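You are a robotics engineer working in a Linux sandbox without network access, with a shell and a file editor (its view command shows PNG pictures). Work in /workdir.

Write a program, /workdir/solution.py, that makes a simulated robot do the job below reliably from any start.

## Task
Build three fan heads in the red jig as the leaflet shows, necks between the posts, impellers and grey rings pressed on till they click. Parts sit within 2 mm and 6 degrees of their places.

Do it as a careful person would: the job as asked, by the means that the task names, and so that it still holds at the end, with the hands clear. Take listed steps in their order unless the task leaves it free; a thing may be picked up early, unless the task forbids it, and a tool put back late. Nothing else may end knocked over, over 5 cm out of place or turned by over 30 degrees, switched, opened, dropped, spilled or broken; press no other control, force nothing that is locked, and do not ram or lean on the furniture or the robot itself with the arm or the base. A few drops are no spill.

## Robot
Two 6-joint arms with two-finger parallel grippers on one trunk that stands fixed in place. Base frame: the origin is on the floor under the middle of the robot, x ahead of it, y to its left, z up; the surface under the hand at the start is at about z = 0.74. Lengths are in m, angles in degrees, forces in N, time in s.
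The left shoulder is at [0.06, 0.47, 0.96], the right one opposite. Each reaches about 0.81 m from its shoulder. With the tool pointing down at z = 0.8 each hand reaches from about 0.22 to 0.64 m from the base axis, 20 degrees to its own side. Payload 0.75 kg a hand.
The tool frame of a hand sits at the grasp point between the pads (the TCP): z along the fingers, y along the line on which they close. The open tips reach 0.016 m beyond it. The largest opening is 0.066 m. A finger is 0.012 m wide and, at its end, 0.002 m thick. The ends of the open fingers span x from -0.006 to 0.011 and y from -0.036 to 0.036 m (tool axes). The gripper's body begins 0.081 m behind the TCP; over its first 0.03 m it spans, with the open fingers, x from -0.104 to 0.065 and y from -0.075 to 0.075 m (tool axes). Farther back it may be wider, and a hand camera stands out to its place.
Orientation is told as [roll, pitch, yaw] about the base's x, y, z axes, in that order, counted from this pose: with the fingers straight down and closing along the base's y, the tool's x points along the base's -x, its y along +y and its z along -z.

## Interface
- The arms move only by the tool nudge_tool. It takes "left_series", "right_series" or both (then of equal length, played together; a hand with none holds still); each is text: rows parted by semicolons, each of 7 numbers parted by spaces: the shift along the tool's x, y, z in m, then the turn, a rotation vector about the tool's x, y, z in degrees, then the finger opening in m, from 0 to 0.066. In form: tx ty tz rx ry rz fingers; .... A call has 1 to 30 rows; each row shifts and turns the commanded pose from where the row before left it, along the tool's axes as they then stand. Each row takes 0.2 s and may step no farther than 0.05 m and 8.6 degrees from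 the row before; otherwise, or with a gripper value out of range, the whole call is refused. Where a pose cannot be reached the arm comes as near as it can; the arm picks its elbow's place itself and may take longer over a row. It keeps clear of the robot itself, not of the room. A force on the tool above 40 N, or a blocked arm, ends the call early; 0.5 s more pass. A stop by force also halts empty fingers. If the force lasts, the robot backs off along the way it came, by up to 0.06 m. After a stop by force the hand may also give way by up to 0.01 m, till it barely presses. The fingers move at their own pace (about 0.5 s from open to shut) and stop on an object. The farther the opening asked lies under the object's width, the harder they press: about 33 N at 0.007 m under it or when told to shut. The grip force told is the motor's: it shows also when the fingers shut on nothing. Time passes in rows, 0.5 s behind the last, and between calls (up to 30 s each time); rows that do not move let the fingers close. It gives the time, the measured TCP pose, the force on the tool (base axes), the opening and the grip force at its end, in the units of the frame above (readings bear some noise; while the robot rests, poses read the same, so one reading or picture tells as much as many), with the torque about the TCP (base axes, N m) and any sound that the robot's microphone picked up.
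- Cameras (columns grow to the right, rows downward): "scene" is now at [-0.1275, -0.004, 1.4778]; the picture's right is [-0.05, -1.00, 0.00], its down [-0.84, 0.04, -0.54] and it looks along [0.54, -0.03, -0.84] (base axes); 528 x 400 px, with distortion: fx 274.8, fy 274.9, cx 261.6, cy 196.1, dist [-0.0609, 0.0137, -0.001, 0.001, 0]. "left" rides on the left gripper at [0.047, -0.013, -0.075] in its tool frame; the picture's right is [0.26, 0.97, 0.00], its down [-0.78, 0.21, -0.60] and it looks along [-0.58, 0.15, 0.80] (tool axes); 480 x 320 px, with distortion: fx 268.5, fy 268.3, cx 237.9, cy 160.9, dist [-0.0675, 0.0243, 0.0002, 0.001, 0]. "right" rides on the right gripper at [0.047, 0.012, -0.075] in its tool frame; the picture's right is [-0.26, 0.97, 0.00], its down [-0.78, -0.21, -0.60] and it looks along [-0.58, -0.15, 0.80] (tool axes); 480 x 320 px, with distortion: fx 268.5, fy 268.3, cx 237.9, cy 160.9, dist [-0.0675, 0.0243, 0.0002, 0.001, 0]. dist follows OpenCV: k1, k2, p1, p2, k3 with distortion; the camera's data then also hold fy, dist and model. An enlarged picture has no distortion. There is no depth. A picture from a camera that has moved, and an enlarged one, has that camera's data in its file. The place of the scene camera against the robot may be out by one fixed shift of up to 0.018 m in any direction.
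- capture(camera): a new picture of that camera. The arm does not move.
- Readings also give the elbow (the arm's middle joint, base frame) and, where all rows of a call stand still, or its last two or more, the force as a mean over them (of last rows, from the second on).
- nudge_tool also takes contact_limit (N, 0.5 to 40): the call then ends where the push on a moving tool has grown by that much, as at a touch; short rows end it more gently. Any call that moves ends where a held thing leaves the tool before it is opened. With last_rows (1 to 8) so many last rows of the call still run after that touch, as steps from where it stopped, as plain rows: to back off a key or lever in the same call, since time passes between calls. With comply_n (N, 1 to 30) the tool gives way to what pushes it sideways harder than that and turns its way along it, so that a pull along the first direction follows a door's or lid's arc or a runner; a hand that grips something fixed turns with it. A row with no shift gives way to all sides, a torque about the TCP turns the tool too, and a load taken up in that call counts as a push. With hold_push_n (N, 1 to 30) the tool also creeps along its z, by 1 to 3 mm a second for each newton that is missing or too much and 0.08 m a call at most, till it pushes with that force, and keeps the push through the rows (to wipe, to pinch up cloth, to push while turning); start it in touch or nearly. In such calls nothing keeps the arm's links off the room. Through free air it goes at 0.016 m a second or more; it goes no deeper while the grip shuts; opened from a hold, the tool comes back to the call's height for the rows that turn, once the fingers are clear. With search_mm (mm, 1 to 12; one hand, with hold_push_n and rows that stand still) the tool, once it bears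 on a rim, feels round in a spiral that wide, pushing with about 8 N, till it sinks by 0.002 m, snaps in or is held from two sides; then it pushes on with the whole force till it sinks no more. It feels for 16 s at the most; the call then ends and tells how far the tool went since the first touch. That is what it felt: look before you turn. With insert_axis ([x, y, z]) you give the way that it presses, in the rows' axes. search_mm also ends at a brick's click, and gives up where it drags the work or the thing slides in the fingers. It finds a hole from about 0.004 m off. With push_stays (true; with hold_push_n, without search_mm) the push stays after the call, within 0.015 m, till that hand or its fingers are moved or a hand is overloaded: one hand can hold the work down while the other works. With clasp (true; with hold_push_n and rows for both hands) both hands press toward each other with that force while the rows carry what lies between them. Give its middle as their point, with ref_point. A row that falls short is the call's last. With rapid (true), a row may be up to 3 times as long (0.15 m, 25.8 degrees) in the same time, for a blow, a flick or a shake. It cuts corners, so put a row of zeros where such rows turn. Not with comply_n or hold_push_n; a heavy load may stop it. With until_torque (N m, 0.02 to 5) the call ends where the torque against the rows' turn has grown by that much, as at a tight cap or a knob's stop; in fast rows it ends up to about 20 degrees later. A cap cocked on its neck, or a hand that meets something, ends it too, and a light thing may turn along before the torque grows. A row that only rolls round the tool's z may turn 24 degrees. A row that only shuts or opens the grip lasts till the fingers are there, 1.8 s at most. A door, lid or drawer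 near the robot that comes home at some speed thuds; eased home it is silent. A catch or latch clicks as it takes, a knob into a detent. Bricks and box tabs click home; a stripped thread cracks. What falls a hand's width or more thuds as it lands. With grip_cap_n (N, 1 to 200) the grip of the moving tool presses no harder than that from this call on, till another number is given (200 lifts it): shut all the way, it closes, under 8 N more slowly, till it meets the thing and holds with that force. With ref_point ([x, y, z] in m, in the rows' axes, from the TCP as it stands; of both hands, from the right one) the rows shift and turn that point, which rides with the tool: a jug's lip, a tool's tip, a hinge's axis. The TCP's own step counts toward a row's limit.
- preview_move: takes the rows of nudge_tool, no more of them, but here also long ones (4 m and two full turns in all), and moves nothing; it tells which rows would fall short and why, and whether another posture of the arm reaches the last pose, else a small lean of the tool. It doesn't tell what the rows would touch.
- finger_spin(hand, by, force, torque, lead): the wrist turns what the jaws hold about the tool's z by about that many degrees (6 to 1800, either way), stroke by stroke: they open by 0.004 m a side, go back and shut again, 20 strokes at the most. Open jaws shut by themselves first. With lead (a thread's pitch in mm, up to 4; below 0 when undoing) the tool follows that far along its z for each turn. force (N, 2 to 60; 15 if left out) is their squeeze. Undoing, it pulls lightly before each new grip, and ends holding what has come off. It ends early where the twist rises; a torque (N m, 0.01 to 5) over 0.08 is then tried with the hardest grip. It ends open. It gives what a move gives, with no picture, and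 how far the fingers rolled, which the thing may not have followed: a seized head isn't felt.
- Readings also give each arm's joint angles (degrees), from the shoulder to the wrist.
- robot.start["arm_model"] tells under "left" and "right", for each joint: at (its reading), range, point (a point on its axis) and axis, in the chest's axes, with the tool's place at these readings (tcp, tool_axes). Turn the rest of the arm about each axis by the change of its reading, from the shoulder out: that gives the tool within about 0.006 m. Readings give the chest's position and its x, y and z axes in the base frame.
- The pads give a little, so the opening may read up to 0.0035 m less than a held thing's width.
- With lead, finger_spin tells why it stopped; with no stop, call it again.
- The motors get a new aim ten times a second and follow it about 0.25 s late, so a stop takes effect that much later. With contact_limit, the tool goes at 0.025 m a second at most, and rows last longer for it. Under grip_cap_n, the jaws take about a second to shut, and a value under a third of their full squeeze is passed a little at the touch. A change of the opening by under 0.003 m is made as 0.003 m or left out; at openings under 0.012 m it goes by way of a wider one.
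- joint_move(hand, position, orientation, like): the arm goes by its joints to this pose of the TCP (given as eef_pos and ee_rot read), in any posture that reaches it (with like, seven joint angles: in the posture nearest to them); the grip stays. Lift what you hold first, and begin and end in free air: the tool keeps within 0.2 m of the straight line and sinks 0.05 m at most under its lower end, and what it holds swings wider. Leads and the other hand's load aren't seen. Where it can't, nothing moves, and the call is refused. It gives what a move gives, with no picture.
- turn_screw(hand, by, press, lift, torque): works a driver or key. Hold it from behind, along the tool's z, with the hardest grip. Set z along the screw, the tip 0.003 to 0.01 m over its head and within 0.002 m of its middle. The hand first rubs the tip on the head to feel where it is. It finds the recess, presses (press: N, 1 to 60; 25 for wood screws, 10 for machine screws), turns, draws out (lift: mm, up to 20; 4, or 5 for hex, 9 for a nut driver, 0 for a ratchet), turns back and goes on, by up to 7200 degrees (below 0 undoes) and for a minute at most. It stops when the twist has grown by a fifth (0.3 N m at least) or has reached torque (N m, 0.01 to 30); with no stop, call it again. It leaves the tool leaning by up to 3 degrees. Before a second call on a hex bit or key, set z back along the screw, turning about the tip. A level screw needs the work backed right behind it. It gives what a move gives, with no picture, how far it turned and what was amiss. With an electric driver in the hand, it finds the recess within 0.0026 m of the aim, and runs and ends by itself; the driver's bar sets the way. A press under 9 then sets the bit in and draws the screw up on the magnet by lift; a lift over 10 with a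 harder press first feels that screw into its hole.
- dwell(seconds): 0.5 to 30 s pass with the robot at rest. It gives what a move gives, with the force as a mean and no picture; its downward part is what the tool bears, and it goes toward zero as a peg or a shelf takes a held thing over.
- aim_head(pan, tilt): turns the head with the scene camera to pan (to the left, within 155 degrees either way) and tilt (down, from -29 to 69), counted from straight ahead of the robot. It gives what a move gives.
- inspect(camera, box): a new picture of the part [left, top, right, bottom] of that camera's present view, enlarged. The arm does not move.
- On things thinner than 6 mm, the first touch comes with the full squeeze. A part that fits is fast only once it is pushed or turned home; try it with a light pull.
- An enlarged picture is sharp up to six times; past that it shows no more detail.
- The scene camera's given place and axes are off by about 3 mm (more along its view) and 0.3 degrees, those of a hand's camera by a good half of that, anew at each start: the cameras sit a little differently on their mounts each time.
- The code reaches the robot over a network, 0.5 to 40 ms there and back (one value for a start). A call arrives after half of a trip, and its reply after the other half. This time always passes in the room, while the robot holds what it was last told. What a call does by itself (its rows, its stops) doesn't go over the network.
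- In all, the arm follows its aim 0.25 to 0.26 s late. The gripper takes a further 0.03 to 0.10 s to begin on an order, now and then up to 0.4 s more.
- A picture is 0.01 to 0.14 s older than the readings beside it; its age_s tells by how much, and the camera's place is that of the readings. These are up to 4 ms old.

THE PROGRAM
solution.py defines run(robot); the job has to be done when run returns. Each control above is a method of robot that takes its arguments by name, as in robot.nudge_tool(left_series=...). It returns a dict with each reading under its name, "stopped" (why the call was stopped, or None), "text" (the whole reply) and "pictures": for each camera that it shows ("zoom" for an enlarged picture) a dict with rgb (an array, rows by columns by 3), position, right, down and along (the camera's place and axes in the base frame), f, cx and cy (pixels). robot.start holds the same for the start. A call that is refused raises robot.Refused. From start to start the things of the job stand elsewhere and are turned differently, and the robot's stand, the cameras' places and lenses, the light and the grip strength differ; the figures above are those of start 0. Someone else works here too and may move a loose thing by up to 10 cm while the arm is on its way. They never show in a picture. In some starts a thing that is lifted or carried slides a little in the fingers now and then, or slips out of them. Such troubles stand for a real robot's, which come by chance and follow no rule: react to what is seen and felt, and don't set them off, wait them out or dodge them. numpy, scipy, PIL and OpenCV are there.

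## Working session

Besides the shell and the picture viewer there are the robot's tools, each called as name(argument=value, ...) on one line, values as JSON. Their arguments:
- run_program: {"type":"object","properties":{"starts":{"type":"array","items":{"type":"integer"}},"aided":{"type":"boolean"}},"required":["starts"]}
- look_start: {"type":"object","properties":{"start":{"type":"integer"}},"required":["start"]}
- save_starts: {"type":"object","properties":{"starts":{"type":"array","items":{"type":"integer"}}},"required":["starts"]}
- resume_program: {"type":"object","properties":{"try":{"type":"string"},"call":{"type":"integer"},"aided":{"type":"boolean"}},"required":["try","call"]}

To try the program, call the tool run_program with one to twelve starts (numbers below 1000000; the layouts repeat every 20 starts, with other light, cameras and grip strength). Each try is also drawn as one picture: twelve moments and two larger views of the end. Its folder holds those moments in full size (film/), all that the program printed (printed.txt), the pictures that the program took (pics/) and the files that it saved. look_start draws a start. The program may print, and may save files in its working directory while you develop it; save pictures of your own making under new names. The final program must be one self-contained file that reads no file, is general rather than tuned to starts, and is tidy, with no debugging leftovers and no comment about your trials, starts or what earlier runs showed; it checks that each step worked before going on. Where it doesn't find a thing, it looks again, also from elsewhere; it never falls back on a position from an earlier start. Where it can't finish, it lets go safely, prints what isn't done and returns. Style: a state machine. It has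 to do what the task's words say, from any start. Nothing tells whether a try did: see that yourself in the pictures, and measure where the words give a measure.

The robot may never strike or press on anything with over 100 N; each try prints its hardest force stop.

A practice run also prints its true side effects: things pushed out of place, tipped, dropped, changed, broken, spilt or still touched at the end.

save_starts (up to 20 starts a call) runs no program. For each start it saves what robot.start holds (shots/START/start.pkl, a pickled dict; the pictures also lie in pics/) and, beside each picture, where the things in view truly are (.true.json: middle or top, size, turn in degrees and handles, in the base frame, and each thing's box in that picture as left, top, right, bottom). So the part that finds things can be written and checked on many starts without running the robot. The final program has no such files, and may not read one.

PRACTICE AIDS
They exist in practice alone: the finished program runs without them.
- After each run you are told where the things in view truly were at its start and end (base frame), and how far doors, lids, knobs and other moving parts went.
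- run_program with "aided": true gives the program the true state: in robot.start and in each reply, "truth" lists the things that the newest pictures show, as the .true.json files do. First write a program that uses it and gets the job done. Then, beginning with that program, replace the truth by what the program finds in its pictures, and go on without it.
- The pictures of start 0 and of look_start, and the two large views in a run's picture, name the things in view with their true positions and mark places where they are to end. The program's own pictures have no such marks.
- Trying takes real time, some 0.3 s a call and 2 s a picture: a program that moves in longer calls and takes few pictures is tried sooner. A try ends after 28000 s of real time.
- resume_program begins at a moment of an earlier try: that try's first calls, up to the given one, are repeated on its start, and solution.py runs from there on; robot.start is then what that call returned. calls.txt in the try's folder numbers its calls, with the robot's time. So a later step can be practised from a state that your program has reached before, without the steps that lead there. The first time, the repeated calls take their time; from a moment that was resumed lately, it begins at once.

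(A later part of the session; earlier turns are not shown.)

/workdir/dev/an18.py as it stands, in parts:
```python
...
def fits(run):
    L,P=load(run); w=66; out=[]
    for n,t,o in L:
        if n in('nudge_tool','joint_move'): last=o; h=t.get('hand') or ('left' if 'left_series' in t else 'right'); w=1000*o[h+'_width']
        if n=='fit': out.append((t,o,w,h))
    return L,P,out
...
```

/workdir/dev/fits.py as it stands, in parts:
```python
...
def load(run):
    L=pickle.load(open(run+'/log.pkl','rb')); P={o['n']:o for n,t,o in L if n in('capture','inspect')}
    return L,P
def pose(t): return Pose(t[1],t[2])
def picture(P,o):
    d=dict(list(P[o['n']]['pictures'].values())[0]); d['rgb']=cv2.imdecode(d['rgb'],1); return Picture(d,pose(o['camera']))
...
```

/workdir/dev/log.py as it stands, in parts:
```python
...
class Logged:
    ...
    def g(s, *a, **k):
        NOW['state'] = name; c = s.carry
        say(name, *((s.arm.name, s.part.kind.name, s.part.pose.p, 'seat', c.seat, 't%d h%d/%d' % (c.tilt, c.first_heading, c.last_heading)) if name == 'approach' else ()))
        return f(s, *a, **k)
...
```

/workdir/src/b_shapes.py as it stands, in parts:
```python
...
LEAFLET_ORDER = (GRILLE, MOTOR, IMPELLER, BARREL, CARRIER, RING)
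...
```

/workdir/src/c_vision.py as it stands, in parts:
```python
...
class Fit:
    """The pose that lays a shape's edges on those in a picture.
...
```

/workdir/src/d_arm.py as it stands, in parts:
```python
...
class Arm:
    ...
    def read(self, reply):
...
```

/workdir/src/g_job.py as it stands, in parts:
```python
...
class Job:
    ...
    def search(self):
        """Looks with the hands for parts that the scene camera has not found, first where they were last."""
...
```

```bash
cd /workdir; cat dev/x5.py dev/x6.py dev/mk.sh dev/ed.py dev/replay.py dev/fits.py dev/lg.sh dev/dl.py
```

```text
def traced(name):
    f = getattr(Job, name)
    def g(s, *a, **k):
        NOW['state'] = name; c = s.carry
        if name == 'approach': x = (s.arm.name, s.part.kind.name, s.part.pose.p, 'seat', c.seat, 't%d h%d/%d c%.0f' % (c.tilt, c.first_heading, c.last_heading, c.cost))
        elif name == 'lift': x = ('w', s.arm.width, 'e', s.arm.error(FINGERTIPS, c.first_tool @ FINGERTIPS))
        elif name == 'lower': x = (s.arm.error(s.held, s.target.raised(s.part.kind.mouth)),)
        else: x = ()
        say(name.upper(), *x); p = s.part
        r = f(s, *a, **k)
        if name == 'verify' and p.seat is not None: say('   SEATED', p.kind.name, p.seat, p.done, p.pose.p - SEATS[p.seat].raised(p.kind.seated).p)
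        if name in ('gauge', 'search') and s.part: say('   POSE', s.part.kind.name, s.part.pose.p, 'tilt %.0f' % s.part.pose.tilt)
        if name == 'survey': say('   FOUND', len(s.bench.parts), Counter(p.kind.name[-4:] for p in s.bench.parts if p.seat is None))
        return r
    g.__name__ = name; setattr(Job, name, g)
for n in dir(Job):
    if n in 'begin calibrate survey look_again approach grasp lift transport put_down align lower press settle release verify lose_sight recover abandon inspect finish search gauge upright'.split(): traced(n)
_sb = Job.setback
def _setback(s, what, state): say('### SETBACK', what); return _sb(s, '[%d] %s' % (NOW['n'], what), state)
Job.setback = _setback
_w = Job.watch
def _watch(s, *a, **k):
    h = s.held; r = _w(s, *a, **k); t = s.arm.tool
    say('    watch', r, 'slide', (t @ h).step_to(t @ s.held), *(('at', Pose(s.target.p + s.part.kind.seated * UP, s.target.R).step_to(s.part.pose), 'f', s.arm.force) if s.target and NOW['state'] not in ('lift', 'put_down') else ()))
    return r
Job.watch = _watch
_st = Arm.step
def _step(s, frame, goal, push=0.0, **k):
    r = _st(s, frame, goal, push, **k)
    if push: say('    push', push, 'f', s.force)
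    return r
Arm.step = _step
def run(robot):
    t=time.time()
    try: Job(Logged(robot)).run()
    except Exception: traceback.print_exc(file=sys.stdout)
    save(); print('real %.0f cpu %.0f calls %d'%(time.time()-t,time.process_time(),NOW['n']))
# drop experiment: every part is let go once on the way
import random
RNG = random.Random(5); DROPPED = set()
_ga = Logged.__getattr__
def _getattr(s, n):
    f = _ga(s, n)
    if n != 'nudge_tool': return f
    def g(**k):
        job = NOW.get('job'); (key, series), = k.items(); rows = series.split(';')
        if NOW.get('state') == 'transport' and job.wanted not in DROPPED and len(rows) > 6:
            DROPPED.add(job.wanted); i = RNG.randrange(1, len(rows) - 2)
            rows = rows[:i] + [' '.join(r.split()[:6] + ['%.4f' % (job.part.kind.opening / 1000)]) for r in rows[i:i + 2]]
            o = dict(f(**{key: ';'.join(rows)})); o['stopped'] = 'test drop'
            job.arm.opening = job.part.kind.opening
            say('DROP', job.part.kind.name, i, len(series.split(';')))
            return o
        return f(**k)
    return g
Logged.__getattr__ = _getattr
_init = Job.__init__
def _jinit(s, robot):
    _init(s, robot); NOW['job'] = s; RNG.seed(int(robot.start['left_eef_pos'][0] * 1e6))
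Job.__init__ = _jinit
#!/bin/sh
cd /workdir; cat src/[a-m]_*.py dev/log.py "$@" > solution.py
def sub(f,a,b):
    f='/workdir/src/'+f; s=open(f).read(); assert s.count(a)==1,(f,a,s.count(a)); open(f,'w').write(s.replace(a,b))
"""replay.py RUN FIRST_INSPECT_CALL : redo a survey from a log"""
exec(open('/workdir/dev/dl.py').read())
def bench_at(run,first):
    L=pickle.load(open(f'/workdir/runs/{run}/log.pkl','rb'))
    def dec(o):
        o=dict(o); o['pictures']={a:dict(b,rgb=cv2.imdecode(b['rgb'],1)) for a,b in o['pictures'].items()}; return o
    C={o['n']:(n,t,o) for n,t,o in L if n not in('fit','note','start')}
    aim=max(n for n in C if C[n][0]=='aim_head' and n<first)
    class R:
        start=L[0][2]; n=aim+1
        def aim_head(s,**k): pass
        def capture(s,**k): s.n+=1; return dec(C[s.n-1][2])
        def inspect(s,**k): s.n+=1; return dec(C[s.n-1][2])
    r=R(); b=Bench(r); assert b.find_jig(0,45); r.n=first
    return b,r,L,C
if __name__=='__main__':
    b,r,L,C=bench_at(sys.argv[1],int(sys.argv[2]))
    _f=Fit.__init__
    def f(s,pic,shape,*a,**k):
        _f(s,pic,shape,*a,**k)
        if s.match>0.4: print(r.n-1,[K.name for K in LEAFLET_ORDER if K.shape is shape],'%.2f'%s.match,b.base.inverse()@s.pose.p,round(s.pose.tilt))
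    if len(sys.argv)>3: Fit.__init__=f
    b.survey()
    for p in b.parts: print(p.kind.name,b.base.inverse()@p.pose.p)
"""fits.py RUN n1,n2,... [cols scale]: overlays of logged fits at those call numbers"""
exec(open('/workdir/dev/dl.py').read())
def load(run):
    L=pickle.load(open(run+'/log.pkl','rb')); P={o['n']:o for n,t,o in L if n in('capture','inspect')}
    return L,P
def pose(t): return Pose(t[1],t[2])
def picture(P,o):
    d=dict(list(P[o['n']]['pictures'].values())[0]); d['rgb']=cv2.imdecode(d['rgb'],1); return Picture(d,pose(o['camera']))
if __name__=='__main__':
    L,P=load(sys.argv[1]); ims=[]; k=float(sys.argv[4]) if len(sys.argv)>4 else 1
    for c in map(int,sys.argv[2].split(',')):
        F=[o for n,t,o in L if n=='fit' and o['n']==c]
        if not F:
            im=cv2.resize(cv2.imdecode(list(P[c]['pictures'].values())[0]['rgb'],1)[...,::-1],None,fx=k,fy=k)
        else:
            pic=picture(P,F[0]); im=cv2.resize(pic.rgb[...,::-1],None,fx=k,fy=k,interpolation=cv2.INTER_CUBIC).clip(0,255).astype(np.uint8)
        for o in F:
            if not o['count']: continue
            pic.camera=pose(o['camera'])
            for u,g in zip(pic.project(pose(o['pose'])@o['edges'][:,POINT]),o['agrees']): cv2.circle(im,tuple(np.round(((u+.5)*k-.5)*16).astype(int)),10,(0,255,0) if g else (0,0,255),-1,cv2.LINE_AA,4)
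        im=np.ascontiguousarray(im); cv2.putText(im,str(c),(4,16),0,.55,(0,255,255),1); ims.append(im)
    sheet(ims,int(sys.argv[3]) if len(sys.argv)>3 else 3)
#!/bin/sh
# lg.sh RUN FROM TO : log lines without the jig fits
awk -v a=$2 -v b=$3 '$1>=a && $1<=b' /workdir/runs/$1/log.txt | grep -v "fit jig\|stops so far" | cut -c1-${4:-150}
import sys,pickle,glob; sys.path.insert(0,'/workdir/dev')
for f in sorted(glob.glob('/workdir/src/[a-m]_*.py')): exec(compile(open(f).read(),f,'exec'))
np.set_printoptions(linewidth=200,suppress=True,precision=2)
def draw(pic,items,k=2,gain=1.0):
    im=cv2.convertScaleAbs(cv2.resize(pic.rgb[...,::-1],None,fx=k,fy=k,interpolation=cv2.INTER_CUBIC).clip(0,255),alpha=gain)
    for it in items:
        if isinstance(it,tuple): E,pose=it; good=np.ones(len(E),bool)
        elif it.count: E,pose,good=it.edges,it.pose,it.agrees
        else: continue
        for u,g in zip(pic.project(pose@E[:,POINT]),good): cv2.circle(im,tuple(np.round(((u+.5)*k-.5)*16).astype(int)),16 if k<2 else 22,(0,255,0) if g else (0,0,255),-1,cv2.LINE_AA,4)
    return im
def sheet(ims,cols,out='/tmp/a.png'):
    h=max(i.shape[0] for i in ims); w=max(i.shape[1] for i in ims); W=np.zeros((h*((len(ims)+cols-1)//cols),w*cols,3),np.uint8)
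    for n,i in enumerate(ims): W[n//cols*h:n//cols*h+i.shape[0],n%cols*w:n%cols*w+i.shape[1]]=i
    cv2.imwrite(out,W)
def shape_ba(make,g0,sg,obs,reaches=(6,4,3,2,2)):
    """obs: list of [picture,pose,doubt,args]; make(g,*args)->Shape"""
    g=np.array(g0,float); g0=g.copy(); sg=np.array(sg,float); G=[o[1] for o in obs]
    for reach in reaches:
        M=[]
        for pic,pose,d,a in obs:
            S=make(g,*a); S.edges=np.c_[S.edges,np.arange(len(S.edges))]; E=pic.visible(S,pose); u,n=pic.trace(E,pose); off,st=pic.find_edges(u,n,E[:,CONTRAST],reach)
            M.append((E[:,-1].astype(int),u+off[:,None]*n,n,np.sqrt(np.clip(st/3-.3,0,1.5))))
        def res(x):
            r=[(x[:len(g)]-g0)/sg]
            for i,((pic,_,d,a),(ix,t,n,w)) in enumerate(zip(obs,M)):
                s=x[len(g)+6*i:][:6]; m=((pic.project(G[i].moved(s)@make(x[:len(g)],*a).edges[ix][:,POINT])-t)*n).sum(1)
                c=reach/4; r+=[w*np.sign(m)*c*np.sqrt(np.log1p((m/c)**2)),s/d]
            return np.concatenate(r)
        x=least_squares(res,np.r_[g,np.concatenate([a.step_to(o[1]) for a,o in zip(G,obs)])],diff_step=None,max_nfev=8).x; g=x[:len(g)]
        for i,o in enumerate(obs): o[1]=G[i].moved(x[len(g)+6*i:][:6])
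        print(reach,g)
    print(x[len(g):].reshape(-1,6))
    return g
```

```bash
cd /workdir; cat dev/log.py; grep -n "DROP\|SETBACK\|POSE\|SEATED" runs/022_start48/log.txt | cut -c1-140 | head -120
```

```text
import pickle, time, traceback, sys
np.set_printoptions(linewidth=200, suppress=True, precision=1, legacy='1.25')
LOG = []; TXT = []; NOW = {'t': 0, 'n': 0}
def plain(v):
    if isinstance(v, Pose): return ('Pose', v.p, v.R)
    if isinstance(v, (list, tuple)): return [plain(x) for x in v]
    return v
class Logged:
    def __init__(s, r): s.r = r; s.start = r.start; s.Refused = r.Refused; LOG.append(('start', {}, r.start))
    def __getattr__(s, n):
        def f(**k):
            o = getattr(s.r, n)(**k); NOW['n'] += 1; NOW['t'] = o.get('t', NOW['t'])
            c = dict(o); c['n'] = NOW['n']
            if o.get('pictures'):
                c['pictures'] = {a: dict(b, rgb=cv2.imencode('.png', b['rgb'])[1]) for a, b in o['pictures'].items()}
            LOG.append((n, k, c))
            extra = [l for l in o['text'].split('\n') if n not in ('capture', 'inspect') and not l.startswith(('t:', 'left_', 'right_', 'left joints', 'right joints', 'chest', 'head pan', 'stops so far'))]
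            if extra or o.get('stopped'): say('  !!', n, o.get('stopped'), extra)
            return o
        return f
def say(*a): TXT.append('%4d %5.0f ' % (NOW['n'], NOW['t']) + ' '.join(str(x) for x in a))
def note(tag, **k):
    LOG.append(('note', tag, k))
    if tag != 'stiff': say('   ', tag, *['%s=%s' % (a, round(b, 2) if isinstance(b, float) else b) for a, b in k.items()])
_fit = Fit.__init__
def _logged_fit(s, picture, shape, guess, doubt, others=(), *a, **k):
    _fit(s, picture, shape, guess, doubt, others, *a, **k)
    if picture.size[0] == 528 and NOW.get('state') in ('survey', 'begin'): return
    if NOW.get('state') == 'search' and s.match < 0.5: return
    names = {id(K.shape): K.name for K in LEAFLET_ORDER}; names[id(JIG)] = 'jig'
    nm = names.get(id(shape), 'built' if not shape.solids else 'fingers')
    LOG.append(('fit', nm, dict(n=NOW['n'], camera=plain(picture.camera), guess=plain(guess), pose=plain(s.pose), match=s.match, count=s.count, doubt=doubt, a=plain(a), k={x: plain(y) for x, y in k.items()},
        others=[(names.get(id(o), 'fingers'), plain(p)) for o, p in others], edges=s.edges.astype(np.float32) if s.count else None, agrees=s.agrees if s.count else None)))
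    say('      fit', nm, '%.2f/%d' % (s.match, s.count), guess.step_to(s.pose))
Fit.__init__ = _logged_fit
def save():
    with open('log.txt', 'w') as f: f.write('\n'.join(TXT) + '\n')
    with open('log.pkl', 'wb') as f: pickle.dump(LOG, f)
def traced(name):
    f = getattr(Job, name)
    def g(s, *a, **k):
        NOW['state'] = name; c = s.carry
        say(name, *((s.arm.name, s.part.kind.name, s.part.pose.p, 'seat', c.seat, 't%d h%d/%d' % (c.tilt, c.first_heading, c.last_heading)) if name == 'approach' else ()))
        return f(s, *a, **k)
    g.__name__ = name; setattr(Job, name, g)
39:  57   124 DROP rear grille 8 12
40:  57   124 ### SETBACK a move was cut short: test drop
51:  64   131 ### SETBACK it is not in its seat
52:  64   131    SEATED rear grille 0 False [0. 0. 0.]
56:  75   138    POSE rear grille [ 0. 95.  0.] tilt 0
73: 100   177 ### SETBACK the arm does not settle
81: 115   186 ### SETBACK the arm does not settle
89: 130   196 ### SETBACK the arm does not settle
95: 135   199 ### SETBACK a move was cut short: stopped in row 1 (left hand): the force on the tool passed its limit at 40 N (the readings a
106: 140   203 ### SETBACK a move was cut short: stopped in row 1 (left hand): the force on the tool passed its limit at 40 N (the readings 
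132: 158   218 ### SETBACK the arm does not settle
153: 173   227 ### SETBACK the arm does not settle
174: 188   237 ### SETBACK the arm does not settle
195: 203   247 ### SETBACK the arm does not settle
201: 205   247 ### SETBACK a move was cut short: a pose was out of reach
213: 209   251 ### SETBACK it has slid in the fingers
216: 210   254 ### SETBACK a move was cut short: a pose was out of reach
222: 213   258 ### SETBACK a move was cut short: a pose was out of reach
228: 216   261 ### SETBACK a move was cut short: a pose was out of reach
234: 219   266 ### SETBACK a move was cut short: a pose was out of reach
240: 222   270 ### SETBACK a move was cut short: a pose was out of reach
246: 225   274 ### SETBACK a move was cut short: a pose was out of reach
252: 228   282 ### SETBACK a move was cut short: stopped in row 26 (left hand): the force on the tool passed its limit at 40 N (the readings
265: 234   288 ### SETBACK a move was cut short: stopped in row 1 (left hand): the force on the tool passed its limit at 40 N (the readings 
278: 241   294 ### SETBACK a move was cut short: stopped in row 1 (left hand): the force on the tool passed its limit at 54 N (the readings 
297: 260   353    POSE barrel [-157.8  385.9    6.1] tilt 8
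299: 260   353    POSE barrel [-157.8  385.9    6.1] tilt 8
308: 266   390    POSE rear grille [  5.4 178.6  -9.3] tilt 0
398: 323   476    SEATED rear grille 0 True [ 0.1 -0.6  0. ]
423: 340   509 DROP rear grille 16 19
424: 340   509 ### SETBACK a move was cut short: test drop
446: 360   560    POSE barrel [-158.9  387.6    5.2] tilt 7
448: 360   560    POSE barrel [-158.9  387.6    5.2] tilt 7
458: 367   599    POSE rear grille [-238.6   74.2  -10.5] tilt 0
506: 394   623    SEATED rear grille 1 True [-0.2  0.   0. ]
525: 407   642 DROP rear grille 9 25
526: 407   642 ### SETBACK a move was cut short: test drop
549: 426   701    POSE barrel [-166.8  387.6   -4.9] tilt 1
551: 426   701    POSE barrel [-166.8  387.6   -4.9] tilt 1
564: 436   754    POSE rear grille [-133.8  283.1   -5.9] tilt 0
642: 485   813    SEATED rear grille 2 True [-0.1 -0.3  0. ]
668: 505   833 DROP motor 10 22
669: 505   833 ### SETBACK a move was cut short: test drop
689: 524   884    POSE barrel [-158.4  388.     6.1] tilt 8
691: 524   884    POSE barrel [-158.4  388.     6.1] tilt 8
704: 534   929    POSE motor [-159.2 -141.1   -9.9] tilt 0
788: 584   994    SEATED motor 0 True [ 0.6 -0.7  0. ]
811: 601  1036 DROP motor 12 22
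812: 601  1036 ### SETBACK a move was cut short: test drop
845: 620  1075    POSE motor [ -0.7 -97.9  11.4] tilt 0
853: 624  1095    POSE barrel [-87.3 225.3  -5.7] tilt 3
855: 624  1095    POSE barrel [-87.3 225.3  -5.7] tilt 3
862: 627  1123 ### SETBACK it is not where it was
889: 641  1150    POSE motor [  13.  -108.1   20. ] tilt 0
895: 645  1171    POSE barrel [-88.9 227.1  -5.2] tilt 3
897: 645  1171    POSE barrel [-88.9 227.1  -5.2] tilt 3
905: 649  1210 ### SETBACK it is not where it was
930: 664  1244    POSE motor [ 19.9 -95.4   4.9] tilt 0
942: 670  1278    POSE barrel [-167.1  387.5   -5.4] tilt 1
944: 670  1278    POSE barrel [-167.1  387.5   -5.4] tilt 1
957: 680  1328    POSE motor [ -5.5 -92.3  -6.9] tilt 18
1008: 708  1358    SEATED motor 1 True [-0.4 -0.2  0. ]
1009: 708  1358 ### SETBACK none is found within reach
1041: 726  1394    POSE motor [  -6.9 -111.6   21.3] tilt 0
1048: 730  1414    POSE barrel [-87.8 226.6  -5.7] tilt 2
1050: 730  1414    POSE barrel [-87.8 226.6  -5.7] tilt 2
1064: 739  1451    POSE motor [  -6.  -111.3   -5.3] tilt 16
1065: 739  1451 ### SETBACK none is found within reach
1101: 756  1482    POSE motor [  1.7 -97.3  10.3] tilt 0
1108: 760  1502    POSE barrel [-88.1 226.7  -5.5] tilt 2
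1110: 760  1502    POSE barrel [-88.1 226.7  -5.5] tilt 2
1117: 763  1523 ### SETBACK it is not where it was
1144: 777  1551    POSE motor [  0.2 -11.6  23.1] tilt 1
1155: 783  1590    POSE barrel [-166.8  387.4   -5.3] tilt 1
1157: 783  1590    POSE barrel [-166.8  387.4   -5.3] tilt 1
1169: 790  1627    POSE motor [ 2.5 -1.3 10.7] tilt 8
1183: 801  1639 ### SETBACK the fingers missed it
1206: 817  1652 DROP motor 7 10
1207: 817  1652 ### SETBACK a move was cut short: test drop
1223: 824  1659 ### SETBACK it is not home
1224: 824  1659    SEATED motor 2 False [ 1.1 -0.3  4.1]
1231: 826  1663 ### SETBACK it is not where it was
1259: 840  1692    POSE motor [ -15.8 -103.1    4.9] tilt 0
1273: 846  1729    POSE barrel [-167.   387.6   -5.4] tilt 1
1275: 846  1729    POSE barrel [-167.   387.6   -5.4] tilt 1
1287: 855  1773    POSE motor [ -14.4 -103.7   11.3] tilt 0
1341: 882  1796    SEATED motor 2 True [ 0.3 -0.2  0. ]
1369: 904  1834 DROP impeller 12 23
1370: 904  1834 ### SETBACK a move was cut short: test drop
1390: 924  1884    POSE barrel [-167.2  387.5   -5.7] tilt 0
1392: 924  1884    POSE barrel [-167.2  387.5   -5.7] tilt 0
1405: 934  1928    POSE impeller [-141.8  -95.7  -10.7] tilt 0
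1493: 989  1989    SEATED impeller 0 True [ 1.  -0.2  0. ]
1519:1009  2014 DROP impeller 6 21
1520:1009  2014 ### SETBACK a move was cut short: test drop
1540:1028  2055    POSE barrel [-166.4  387.5   -5.3] tilt 1
1542:1028  2055    POSE barrel [-166.4  387.5   -5.3] tilt 1
1554:1037  2090    POSE impeller [   1.2 -290.    -6. ] tilt 0
1651:1083  2132 ### SETBACK it is not home
1652:1083  2132    SEATED impeller 1 False [-1.7 -1.3 -2.8]
1659:1085  2136 ### SETBACK it is not where it was
1674:1099  2168    POSE impeller [-4.5 -0.2 15.2] tilt 13
1689:1107  2243    POSE barrel [-103.4  239.6   34.8] tilt 16
1691:1107  2243    POSE barrel [-103.4  239.6   34.8] tilt 16
1698:1110  2262 ### SETBACK it is not where it was
1717:1128  2324    POSE impeller [ 0.3 96.3 28.9] tilt 1
1722:1130  2341    POSE barrel [-88.1 226.5  -5.9] tilt 2
1724:1130  2341    POSE barrel [-88.1 226.5  -5.9] tilt 2
1735:1138  2386    POSE impeller [ 0.9 94.7 23.6] tilt 0
1796:1175  2431 ### SETBACK it sticks
1829:1189  2439 ### SETBACK it sticks
1873:1207  2450 ### SETBACK it sticks
1913:1221  2458 ### SETBACK it sticks; the motor will be looked at
1931:1230  2480 ### SETBACK it is not where it was
1947:1245  2516    POSE motor [  1.1 -85.9  22.9] tilt 1
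1974:1251  2554    POSE impeller [ 0.5 96.1 29.4] tilt 1
1986:1255  2586    POSE barrel [-166.8  387.6   -5.2] tilt 1
1988:1255  2586    POSE barrel [-166.8  387.6   -5.2] tilt 1
2001:1265  2634    POSE motor [  1.  -92.9   6.8] tilt 5
2002:1265  2634 ### SETBACK none is found within reach
```

```bash
cd /workdir; cat > dev/mstat.py <<'E'
"""mstat.py RUNS: best match by state and kind"""
import sys,re,collections,numpy as np
M=collections.defaultdict(list); N=collections.defaultdict(list)
for run in sys.argv[1:]:
    st=None; cur={}
    for l in open(run+'/log.txt'):
        w=l.split()
        if len(w)>2 and w[2].isupper() and w[2] not in('SEATED','POSE','FOUND','DROP'): st=w[2]
        m=re.search(r'fit (.*) (\d\.\d\d)/(\d+)',l)
        if m and m[1] not in('jig','fingers','built'): cur.setdefault((st,m[1],w[0]),[]).append(float(m[2]))
    for (st,k,n),v in cur.items(): M[st,k].append(max(v)); N[st,k].append(v[0])
for k in sorted(M):
    if k[0] in('APPROACH','VERIFY','GRASP','GAUGE','SEARCH'): print(k,len(M[k]),'first',np.percentile(N[k],[0,5,50]).round(2),'best',np.percentile(M[k],[0,5,50]).round(2))
E
python3 dev/mstat.py runs/020* runs/021*; grep -n "fit motor" runs/022_start48/log.txt | awk '$2==524||$2==620||$2==641||$2==664||$2==726||$2==756||$2==777||$2==840 ||$2==523||$2==525' | cut -c1-100 | head -50
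```

```text
('APPROACH', 'barrel') 53 first [0.67 0.68 0.74] best [0.67 0.68 0.74]
('APPROACH', 'circuit board carrier') 37 first [0.76 0.92 0.99] best [0.76 0.92 0.99]
('APPROACH', 'grey ring') 34 first [0.3  0.55 0.8 ] best [0.3  0.55 0.8 ]
('APPROACH', 'impeller') 35 first [0.78 0.8  0.86] best [0.78 0.8  0.86]
('APPROACH', 'motor') 40 first [0.25 0.63 0.78] best [0.25 0.63 0.78]
('APPROACH', 'rear grille') 49 first [0.02 0.31 0.84] best [0.02 0.31 0.84]
('GRASP', 'barrel') 50 first [0.65 0.7  0.76] best [0.65 0.7  0.76]
('GRASP', 'circuit board carrier') 37 first [0.77 0.84 0.97] best [0.77 0.84 0.97]
('GRASP', 'grey ring') 32 first [0.58 0.67 0.88] best [0.58 0.67 0.88]
('GRASP', 'impeller') 35 first [0.72 0.74 0.8 ] best [0.72 0.74 0.8 ]
('GRASP', 'motor') 39 first [0.44 0.61 0.83] best [0.44 0.61 0.83]
('GRASP', 'rear grille') 45 first [0.41 0.49 0.81] best [0.41 0.49 0.81]
('VERIFY', 'barrel') 27 first [0.73 0.76 0.84] best [0.73 0.76 0.84]
('VERIFY', 'circuit board carrier') 24 first [0.85 0.87 0.97] best [0.85 0.87 0.97]
('VERIFY', 'grey ring') 26 first [0.17 0.7  0.83] best [0.69 0.72 0.83]
('VERIFY', 'impeller') 28 first [0.53 0.56 0.64] best [0.53 0.56 0.64]
('VERIFY', 'motor') 29 first [0.4  0.62 0.89] best [0.6  0.66 0.9 ]
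('VERIFY', 'rear grille') 29 first [0.81 0.85 0.9 ] best [0.81 0.85 0.9 ]
825: 620  1075       fit motor 0.63/49 [-1.8 -0.6  0.1 -2.7  4.6 -0.4]
826: 620  1075       fit motor 0.63/49 [-2.4  0.   0.  -0.9  6.6 -0.4]
827: 620  1075       fit motor 0.55/53 [ 0.6  5.3  1.5  6.2  4.  -0.1]
828: 620  1075       fit motor 0.60/42 [  4.3   5.2   0.4 -14.    4.5   0. ]
829: 620  1075       fit motor 0.60/52 [ 0.9 -0.2 -0.  -0.2 -0.   0. ]
830: 620  1075       fit motor 0.61/44 [ 5.3 -0.1  0.8 -3.7  5.1 -0.2]
831: 620  1075       fit motor 0.54/50 [ 1.3  1.   2.2  3.6 -4.4  0.1]
832: 620  1075       fit motor 0.58/45 [ 1.1  3.8  0.3 -9.6  0.9 -0.1]
833: 620  1075       fit motor 0.55/47 [-0.3  0.2 -0.3 -0.   0.   0.5]
834: 620  1075       fit motor 0.58/53 [ 0.2 -0.  -0.3 -0.6 -1.5  0.4]
835: 620  1075       fit motor 0.52/52 [-3.2  3.6  0.7  0.1 -4.8 -0. ]
836: 620  1075       fit motor 0.51/85 [  6.3  -0.5  -1.4   8.  -19.2  -0. ]
837: 620  1075       fit motor 0.50/64 [-1.5 -7.  -2.   9.   2.8 -0.8]
838: 620  1075       fit motor 0.51/61 [ 4.3 -0.5 -1.1  0.9  5.8 -4.1]
839: 620  1075       fit motor 0.73/62 [ 0.1 -0.8  3.4  0.1  0.   0.2]
840: 620  1075       fit motor 0.54/63 [ -0.1  -8.6  -2.6   2.8 -13.4  -0.8]
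841: 620  1075       fit motor 0.52/64 [ 0.7  1.7 -1.6  4.  -3.8  2.2]
842: 620  1075       fit motor 0.54/84 [ 10.    5.9   0.3  19.4 -16.9   0.2]
843: 620  1075       fit motor 0.52/62 [ 1.9 -2.6  1.   2.7  1.   0.3]
844: 620  1075       fit motor 0.52/63 [ 0.7 -3.7  1.6  3.4  2.7 -0.2]
869: 641  1150       fit motor 0.54/54 [-0.9  0.3  2.1  0.  -0.1  0.4]
870: 641  1150       fit motor 0.55/49 [ 0.2  0.7  1.3  1.2 -3.1  0.4]
871: 641  1150       fit motor 0.50/30 [-0.2  0.8 -1.   0.  -0.  -0. ]
872: 641  1150       fit motor 0.58/38 [ 0.5 -1.4  0.1 -5.7 -1.8 -0.2]
873: 641  1150       fit motor 0.64/39 [-1.3  0.5 -1.4 -1.2  3.3 -2.7]
874: 641  1150       fit motor 0.58/55 [-0.   0.3  1.7 -0.   0.   0. ]
875: 641  1150       fit motor 0.52/50 [-0.4  2.7  1.3  1.4 -5.8  0.2]
876: 641  1150       fit motor 0.50/52 [ 3.8  2.5  0.9 -1.3  1.4  0.3]
877: 641  1150       fit motor 0.53/47 [-7.6  2.1 -1.  -0.4 -1.6  1.1]
878: 641  1150       fit motor 0.51/65 [-0.3 -0.4  0.2 -0.1  0.1  0. ]
879: 641  1150       fit motor 0.54/63 [ 1.2 -2.1  0.5  2.7  4.2 -0.1]
880: 641  1150       fit motor 0.50/62 [ 1.   2.6 -2.5 -0.  -0.   2.1]
881: 641  1150       fit motor 0.58/66 [ 6.   3.4 -1.9 11.3  3.8  1.9]
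882: 641  1150       fit motor 0.55/62 [ 1.6  4.7  0.1 -2.3  0.2 -0. ]
883: 641  1150       fit motor 0.56/73 [ 1.1  0.2 -0.4  2.1 -2.4  0. ]
884: 641  1150       fit motor 0.54/93 [-0.9 -2.3  6.3 -0.1 -0.2 -0.1]
885: 641  1150       fit motor 0.51/93 [ 0.9 -0.5  3.3 -0.2 -5.7 -7.6]
886: 641  1150       fit motor 0.60/62 [-0.3 -0.2 -4.   0.1  0.   0.1]
887: 641  1150       fit motor 0.60/63 [ 0.8 -0.2 -1.7  0.1 -3.1  5. ]
888: 641  1150       fit motor 0.53/64 [-0.2 -0.  -2.5  0.1  0.   0.2]
913: 664  1244       fit motor 0.54/48 [ 0.4 -0.2 -1.2 -0.1 -0.1 -0.1]
914: 664  1244       fit motor 0.60/48 [ 5.2  2.  -0.  -3.1  3.1  0.1]
915: 664  1244       fit motor 0.50/42 [ 1.3  1.4  0.9  0.  -0.   0.1]
916: 664  1244       fit motor 0.60/52 [ 1.5  1.   1.5  4.2 -4.2 -0.2]
917: 664  1244       fit motor 0.52/33 [-0.5  0.3 -0.9 -0.1  0.  -0.1]
918: 664  1244       fit motor 0.65/46 [ 1.4 -0.3 -1.2 -1.5 -5.4 -0.4]
919: 664  1244       fit motor 0.62/42 [ 1.6 -0.6  0.4 -1.8 -5.8 -0.6]
920: 664  1244       fit motor 0.53/53 [-2.5  0.9  2.8  0.   0.1  0.4]
921: 664  1244       fit motor 0.51/51 [-3.   2.3  2.1  4.3  1.4  0.5]
922: 664  1244       fit motor 0.53/51 [-3.8  0.4  1.9 -1.5  3.6  0.6]
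```

```bash
cd /workdir; for r in runs/020* runs/021*; do awk -v r=$r '$3 ~ /^[A-Z_]+$/ {st=$3} /fit (rear|motor|grey|imp|barrel|circ)/ { n=split($0,a,"fit "); match(a[2],/[01]\.[0-9][0-9]\//); m=substr(a[2],RSTART,4)+0; if (m<0.6 && (st=="APPROACH"||st=="GRASP")) print r, st, $0}' $r/log.txt; done | cut -c1-150
```

```text
runs/020_start44 APPROACH   82   114       fit rear grille 0.02/340 [-0.  14.1 -0.  -0.   0.   0.6]
runs/020_start44 APPROACH  790   867       fit grey ring 0.59/206 [ 0.1  2.1 -0.  -0.1 -0.1 -1. ]
runs/021_start43 APPROACH  172   222       fit motor 0.25/65 [-15.   -2.6   0.    0.    0.    0. ]
runs/021_start45 GRASP   72   110       fit rear grille 0.42/353 [ 0.1 -0.2  0.2 -0.  -0.  -3.9]
runs/021_start45 GRASP  101   143       fit rear grille 0.41/353 [-0.  -0.1  0.1  0.  -0.1 -4.3]
runs/021_start45 GRASP  105   146       fit rear grille 0.46/353 [-0.   0.1  0.2  0.2 -0.1  3.6]
runs/021_start45 GRASP  252   312       fit motor 0.55/62 [ 0.  -0.1  0.   0.   0.  -0. ]
runs/021_start45 APPROACH 1029   999       fit grey ring 0.47/206 [-0.2  0.1 -0.  -0.1  0.1 10.2]
runs/021_start45 GRASP 1045  1023       fit grey ring 0.58/206 [ 0.1 -0.   0.2 -0.2  0.1  4.2]
runs/021_start46 APPROACH   49    88       fit rear grille 0.12/338 [ 7.2 11.7 -0.  -0.1  0.   2.3]
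runs/021_start47 APPROACH  131   176       fit rear grille 0.06/353 [  3.9 -10.   -0.    0.   -0.   -0.2]
runs/021_start47 GRASP  217   289       fit motor 0.44/63 [-0.   0.1  0.1 -0.1  0.  -0. ]
runs/021_start48 APPROACH  690   754       fit grey ring 0.30/206 [-2.2 -0.   0.3 -0.1  0.1 12. ]
```

```bash
cd /workdir; sh dev/lg.sh 021_start45 68 80; sh dev/lg.sh 021_start45 1027 1048;  sh dev/lg.sh 021_start48 686 712 | head -20; python3 dev/fits.py runs/021_start45 70,72,1029,1045 2 1.6; cp /tmp/a.png /tmp/b.png;  python3 dev/fits.py runs/021_start47 215,217 2 1.6
```

```text
  68   106       fit rear grille 0.88/353 [-0.1  0.5 -0.1 -0.2  0.   0. ]
  68   106    SEATED rear grille 0 True [-0. -0.  0.]
  68   106 APPROACH left rear grille [ 57.3 366.7  -6.3] seat 1 t30 h0/-4 c4
  70   109       fit rear grille 0.67/353 [-0.5 -0.2  0.  -0.  -0.1 -2.5]
  70   109 GRASP
  72   110       fit rear grille 0.42/353 [ 0.1 -0.2  0.2 -0.  -0.  -3.9]
  72   110 APPROACH left rear grille [ 56.9 366.5  -6.2] seat 1 t30 h0/-4 c4
  74   112       fit rear grille 0.75/353 [ -0.    0.   -0.   -0.   -0.  -12.2]
  74   112 GRASP
  76   113       fit rear grille 0.61/353 [ 0.  -0.   0.2 -0.1  0.1  3.1]
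  80   117 LIFT w 53.3 e [-1.   0.8  0.1  0.3 -0.5  0.7]
1027   994       fit grey ring 0.88/206 [ 0.5 -0.3 -0.2  0.4 -0.2  0.1]
1027   994    SEATED grey ring 1 True [0.8 0.3 0. ]
1027   994 APPROACH left grey ring [139.8 375.   -6.1] seat 2 t36 h0/-44 c10
1029   999       fit grey ring 0.47/206 [-0.2  0.1 -0.  -0.1  0.1 10.2]
1029   999 ### SETBACK it is not where it was
1029   999 SURVEY
1041  1003    FOUND 18 Counter({'ring': 2, 'rier': 1})
1041  1003 APPROACH left grey ring [139.8 375.   -6.1] seat 2 t36 h0/-44 c10
1043  1022       fit grey ring 0.64/206 [-0.3 -0.   0.  -0.   0.  -3.6]
1043  1022 GRASP
1045  1023       fit grey ring 0.58/206 [ 0.1 -0.   0.2 -0.2  0.1  4.2]
 687   750 VERIFY
 688   750       fit grey ring 0.87/206 [-0.1  0.4  0.1  0.2 -0.2  0.1]
 688   750    SEATED grey ring 0 True [0.7 0.4 0. ]
 688   750 APPROACH left grey ring [ 21.8 379.   -6.2] seat None t30 h-28/-68 c12
 690   754       fit grey ring 0.30/206 [-2.2 -0.   0.3 -0.1  0.1 12. ]
 690   754 ### SETBACK it is not where it was
 690   754 SURVEY
 703   764    FOUND 18 Counter({'ring': 2, 'rier': 1, 'rrel': 1, 'ller': 1})
 703   764 APPROACH left grey ring [ 21.8 379.   -6.2] seat None t30 h-28/-68 c12
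 706   788       fit grey ring 0.79/206 [-2.   0.2 -0.  -0.   0.1 10.4]
 706   788 GRASP
 708   789       fit grey ring 0.72/206 [ 0.2 -0.   0.2 -0.2 -0.1 -3.8]
```

View /tmp/b.png

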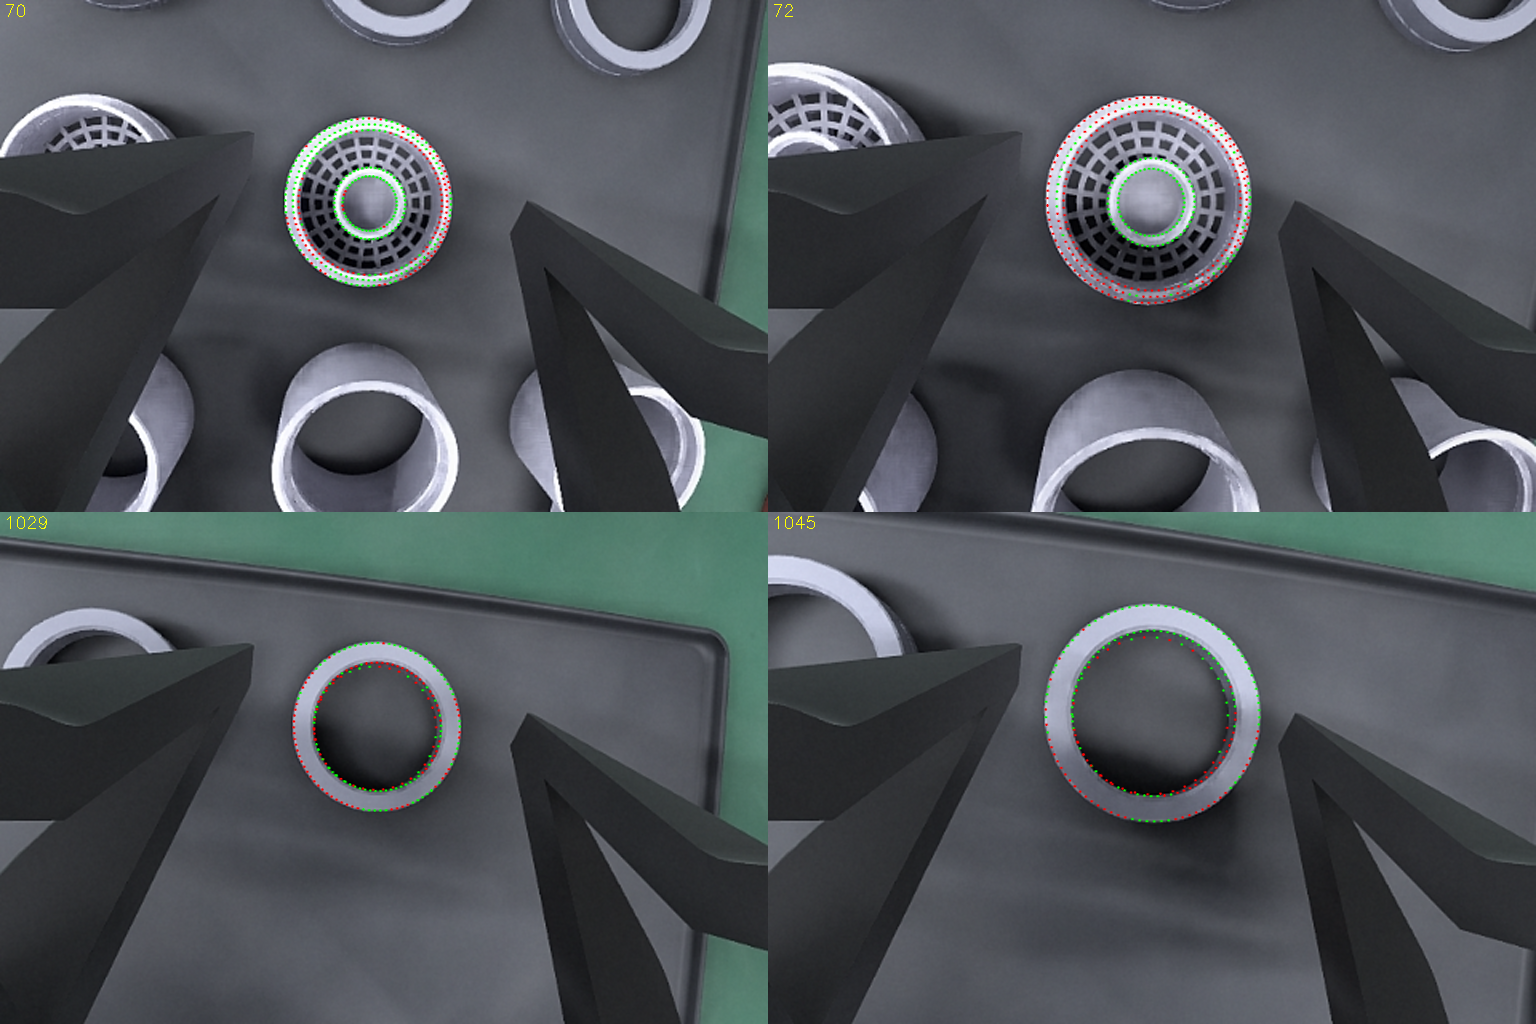

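```bash
cd /workdir; cat > dev/an22.py <<'E'
"""refit approach/grasp pictures with free height"""
exec(open('/workdir/dev/fits.py').read().split("if __name__")[0])
K={k.name:k for k in LEAFLET_ORDER}
for run in sys.argv[1:]:
    L,P=load(run); out={}
    for n,t,o in L:
        if n=='fit' and t in K and o['doubt'][0] in(8,2) and o['doubt'][2]==0.3 and o['count'] and o['match']>0.28:
            pic=picture(P,o); g=pose(o['pose'])
            others=[(K[a].shape,pose(p)) for a,p in o['others'] if a in K]
            f=Fit(pic,K[t].shape,g,[2,2,5,.5,.5,3],others)
            side='L' if 'left' in P[o['n']]['pictures'] else 'R'
            out.setdefault((side,t,o['doubt'][0]),[]).append((f.pose.p[2]-g.p[2],o['match'],f.match))
    print(run)
    for k in sorted(out):
        if k[2]==2: a=np.array(out[k]); b=np.array(out.get((k[0],k[1],8),[[0,0,0]])); print('  ',k[0],'%-8s'%k[1][-7:],'dz grasp',a[:,0].round(1),'appr',b[:,0].round(1),'m %.2f->%.2f'%(a[:,1].min(),a[:,2].min()))
E
python3 dev/an22.py runs/021_start45 runs/021_start48 runs/021_start47 runs/020_start44
```

```text
runs/021_start45
   L barrel   dz grasp [0.1 0.2 0.1] appr [0.4 0.5 0.6] m 0.79->0.78
   L ey ring  dz grasp [1.1 1.3] appr [1.1 1.6 1.6] m 0.58->0.92
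   L motor    dz grasp [0.3] appr [-0.] m 0.72->0.69
   L  grille  dz grasp [0.1 1.7 1.2 1.7 1.6] appr [0.7 1.3 1.4 1.5 1.9] m 0.41->0.83
   R carrier  dz grasp [ 0.1  0.   0.  -0.  -0.  -0.   0.   0.   0.1  0.1] appr [ 0.5 -0.1 -0.2 -0.  -0.  -0.1 -0.2 -0.3 -0.4  0.3] m 0.94->0.89
   R mpeller  dz grasp [-0.  -0.3 -0.3] appr [ 0.2 -0.1 -0.1] m 0.80->0.69
   R motor    dz grasp [0.5 1.1 2.8] appr [-0.6  3.3  1.6] m 0.55->0.72
   R  grille  dz grasp [-0.7] appr [-0.8] m 0.72->0.71
runs/021_start48
   L barrel   dz grasp [0. 0.] appr [0.2 0.3] m 0.81->0.80
   L carrier  dz grasp [0.] appr [-0.1] m 0.85->0.82
   L ey ring  dz grasp [1. 1.] appr [1.3 0.9 1.4] m 0.65->0.91
   L mpeller  dz grasp [-0.] appr [0.] m 0.79->0.69
   L motor    dz grasp [-0.2] appr [0.3] m 0.77->0.75
   L  grille  dz grasp [0.1 0.1 0.7] appr [0.7 0.5 1. ] m 0.81->0.80
   R barrel   dz grasp [0.1] appr [-0.2] m 0.76->0.77
   R carrier  dz grasp [0.1 0.4] appr [0.3 0.8] m 0.95->0.88
   R ey ring  dz grasp [0.] appr [-0.1] m 0.90->0.90
   R mpeller  dz grasp [-0.  -0.2 -0.3] appr [-0.2 -0.1  0.3] m 0.78->0.67
   R motor    dz grasp [-0.9 -0.1 -0.2] appr [-0.9 -0.2  1. ] m 0.94->0.88
   R  grille  dz grasp [0.1 0. ] appr [0.1 0.3] m 0.75->0.74
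runs/021_start47
   L barrel   dz grasp [-0.2 -0.2] appr [-0.5 -0.6] m 0.69->0.69
   L carrier  dz grasp [1.] appr [1.] m 0.91->0.93
   L ey ring  dz grasp [-0.7 -1.3] appr [-0.7 -1.2] m 0.81->0.81
   L mpeller  dz grasp [0.4] appr [0.6] m 0.75->0.64
   L motor    dz grasp [3.1 2.3] appr [2.8 4. ] m 0.44->0.70
   L  grille  dz grasp [-0.7 -1.2 -1.6] appr [-0.7 -1.3 -1.9] m 0.77->0.78
   R carrier  dz grasp [0.6 0.3] appr [0.5 0.9] m 0.92->0.91
   R mpeller  dz grasp [ 0.1 -0. ] appr [0.3 0. ] m 0.82->0.72
   R motor    dz grasp [ 0.  -0.1] appr [-0.4  0.7] m 0.85->0.84
runs/020_start44
   L barrel   dz grasp [ 0.1 -0.1 -0. ] appr [-0.2  0.1 -0.1] m 0.65->0.69
   L carrier  dz grasp [0.1] appr [0.4] m 0.94->0.90
   L ey ring  dz grasp [-0.1 -0.1 -0.1] appr [-0.2 -0.1 -0.1] m 0.84->0.85
   L mpeller  dz grasp [0.1] appr [0.1] m 0.77->0.66
   L motor    dz grasp [1.5] appr [2.3] m 0.70->0.71
   L  grille  dz grasp [ 0.  -0.1 -0.1] appr [-0.1 -0.3 -0.3] m 0.85->0.85
   R barrel   dz grasp [-0.1 -0.  -0. ] appr [-0.2  0.1  0.1] m 0.72->0.71
   R carrier  dz grasp [0.2 0.2 0. ] appr [0.3 0.2 0.2] m 0.97->0.92
   R ey ring  dz grasp [-0.6] appr [-0.4] m 0.77->0.80
   R mpeller  dz grasp [ 0.  -0.2 -0.5] appr [-0.2 -0.2 -0.4] m 0.74->0.62
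   R motor    dz grasp [ 0.2 -0.   1.8] appr [2.2 0.9 2.4] m 0.80->0.78
   R  grille  dz grasp [-0.] appr [-0.5] m 0.72->0.72
```

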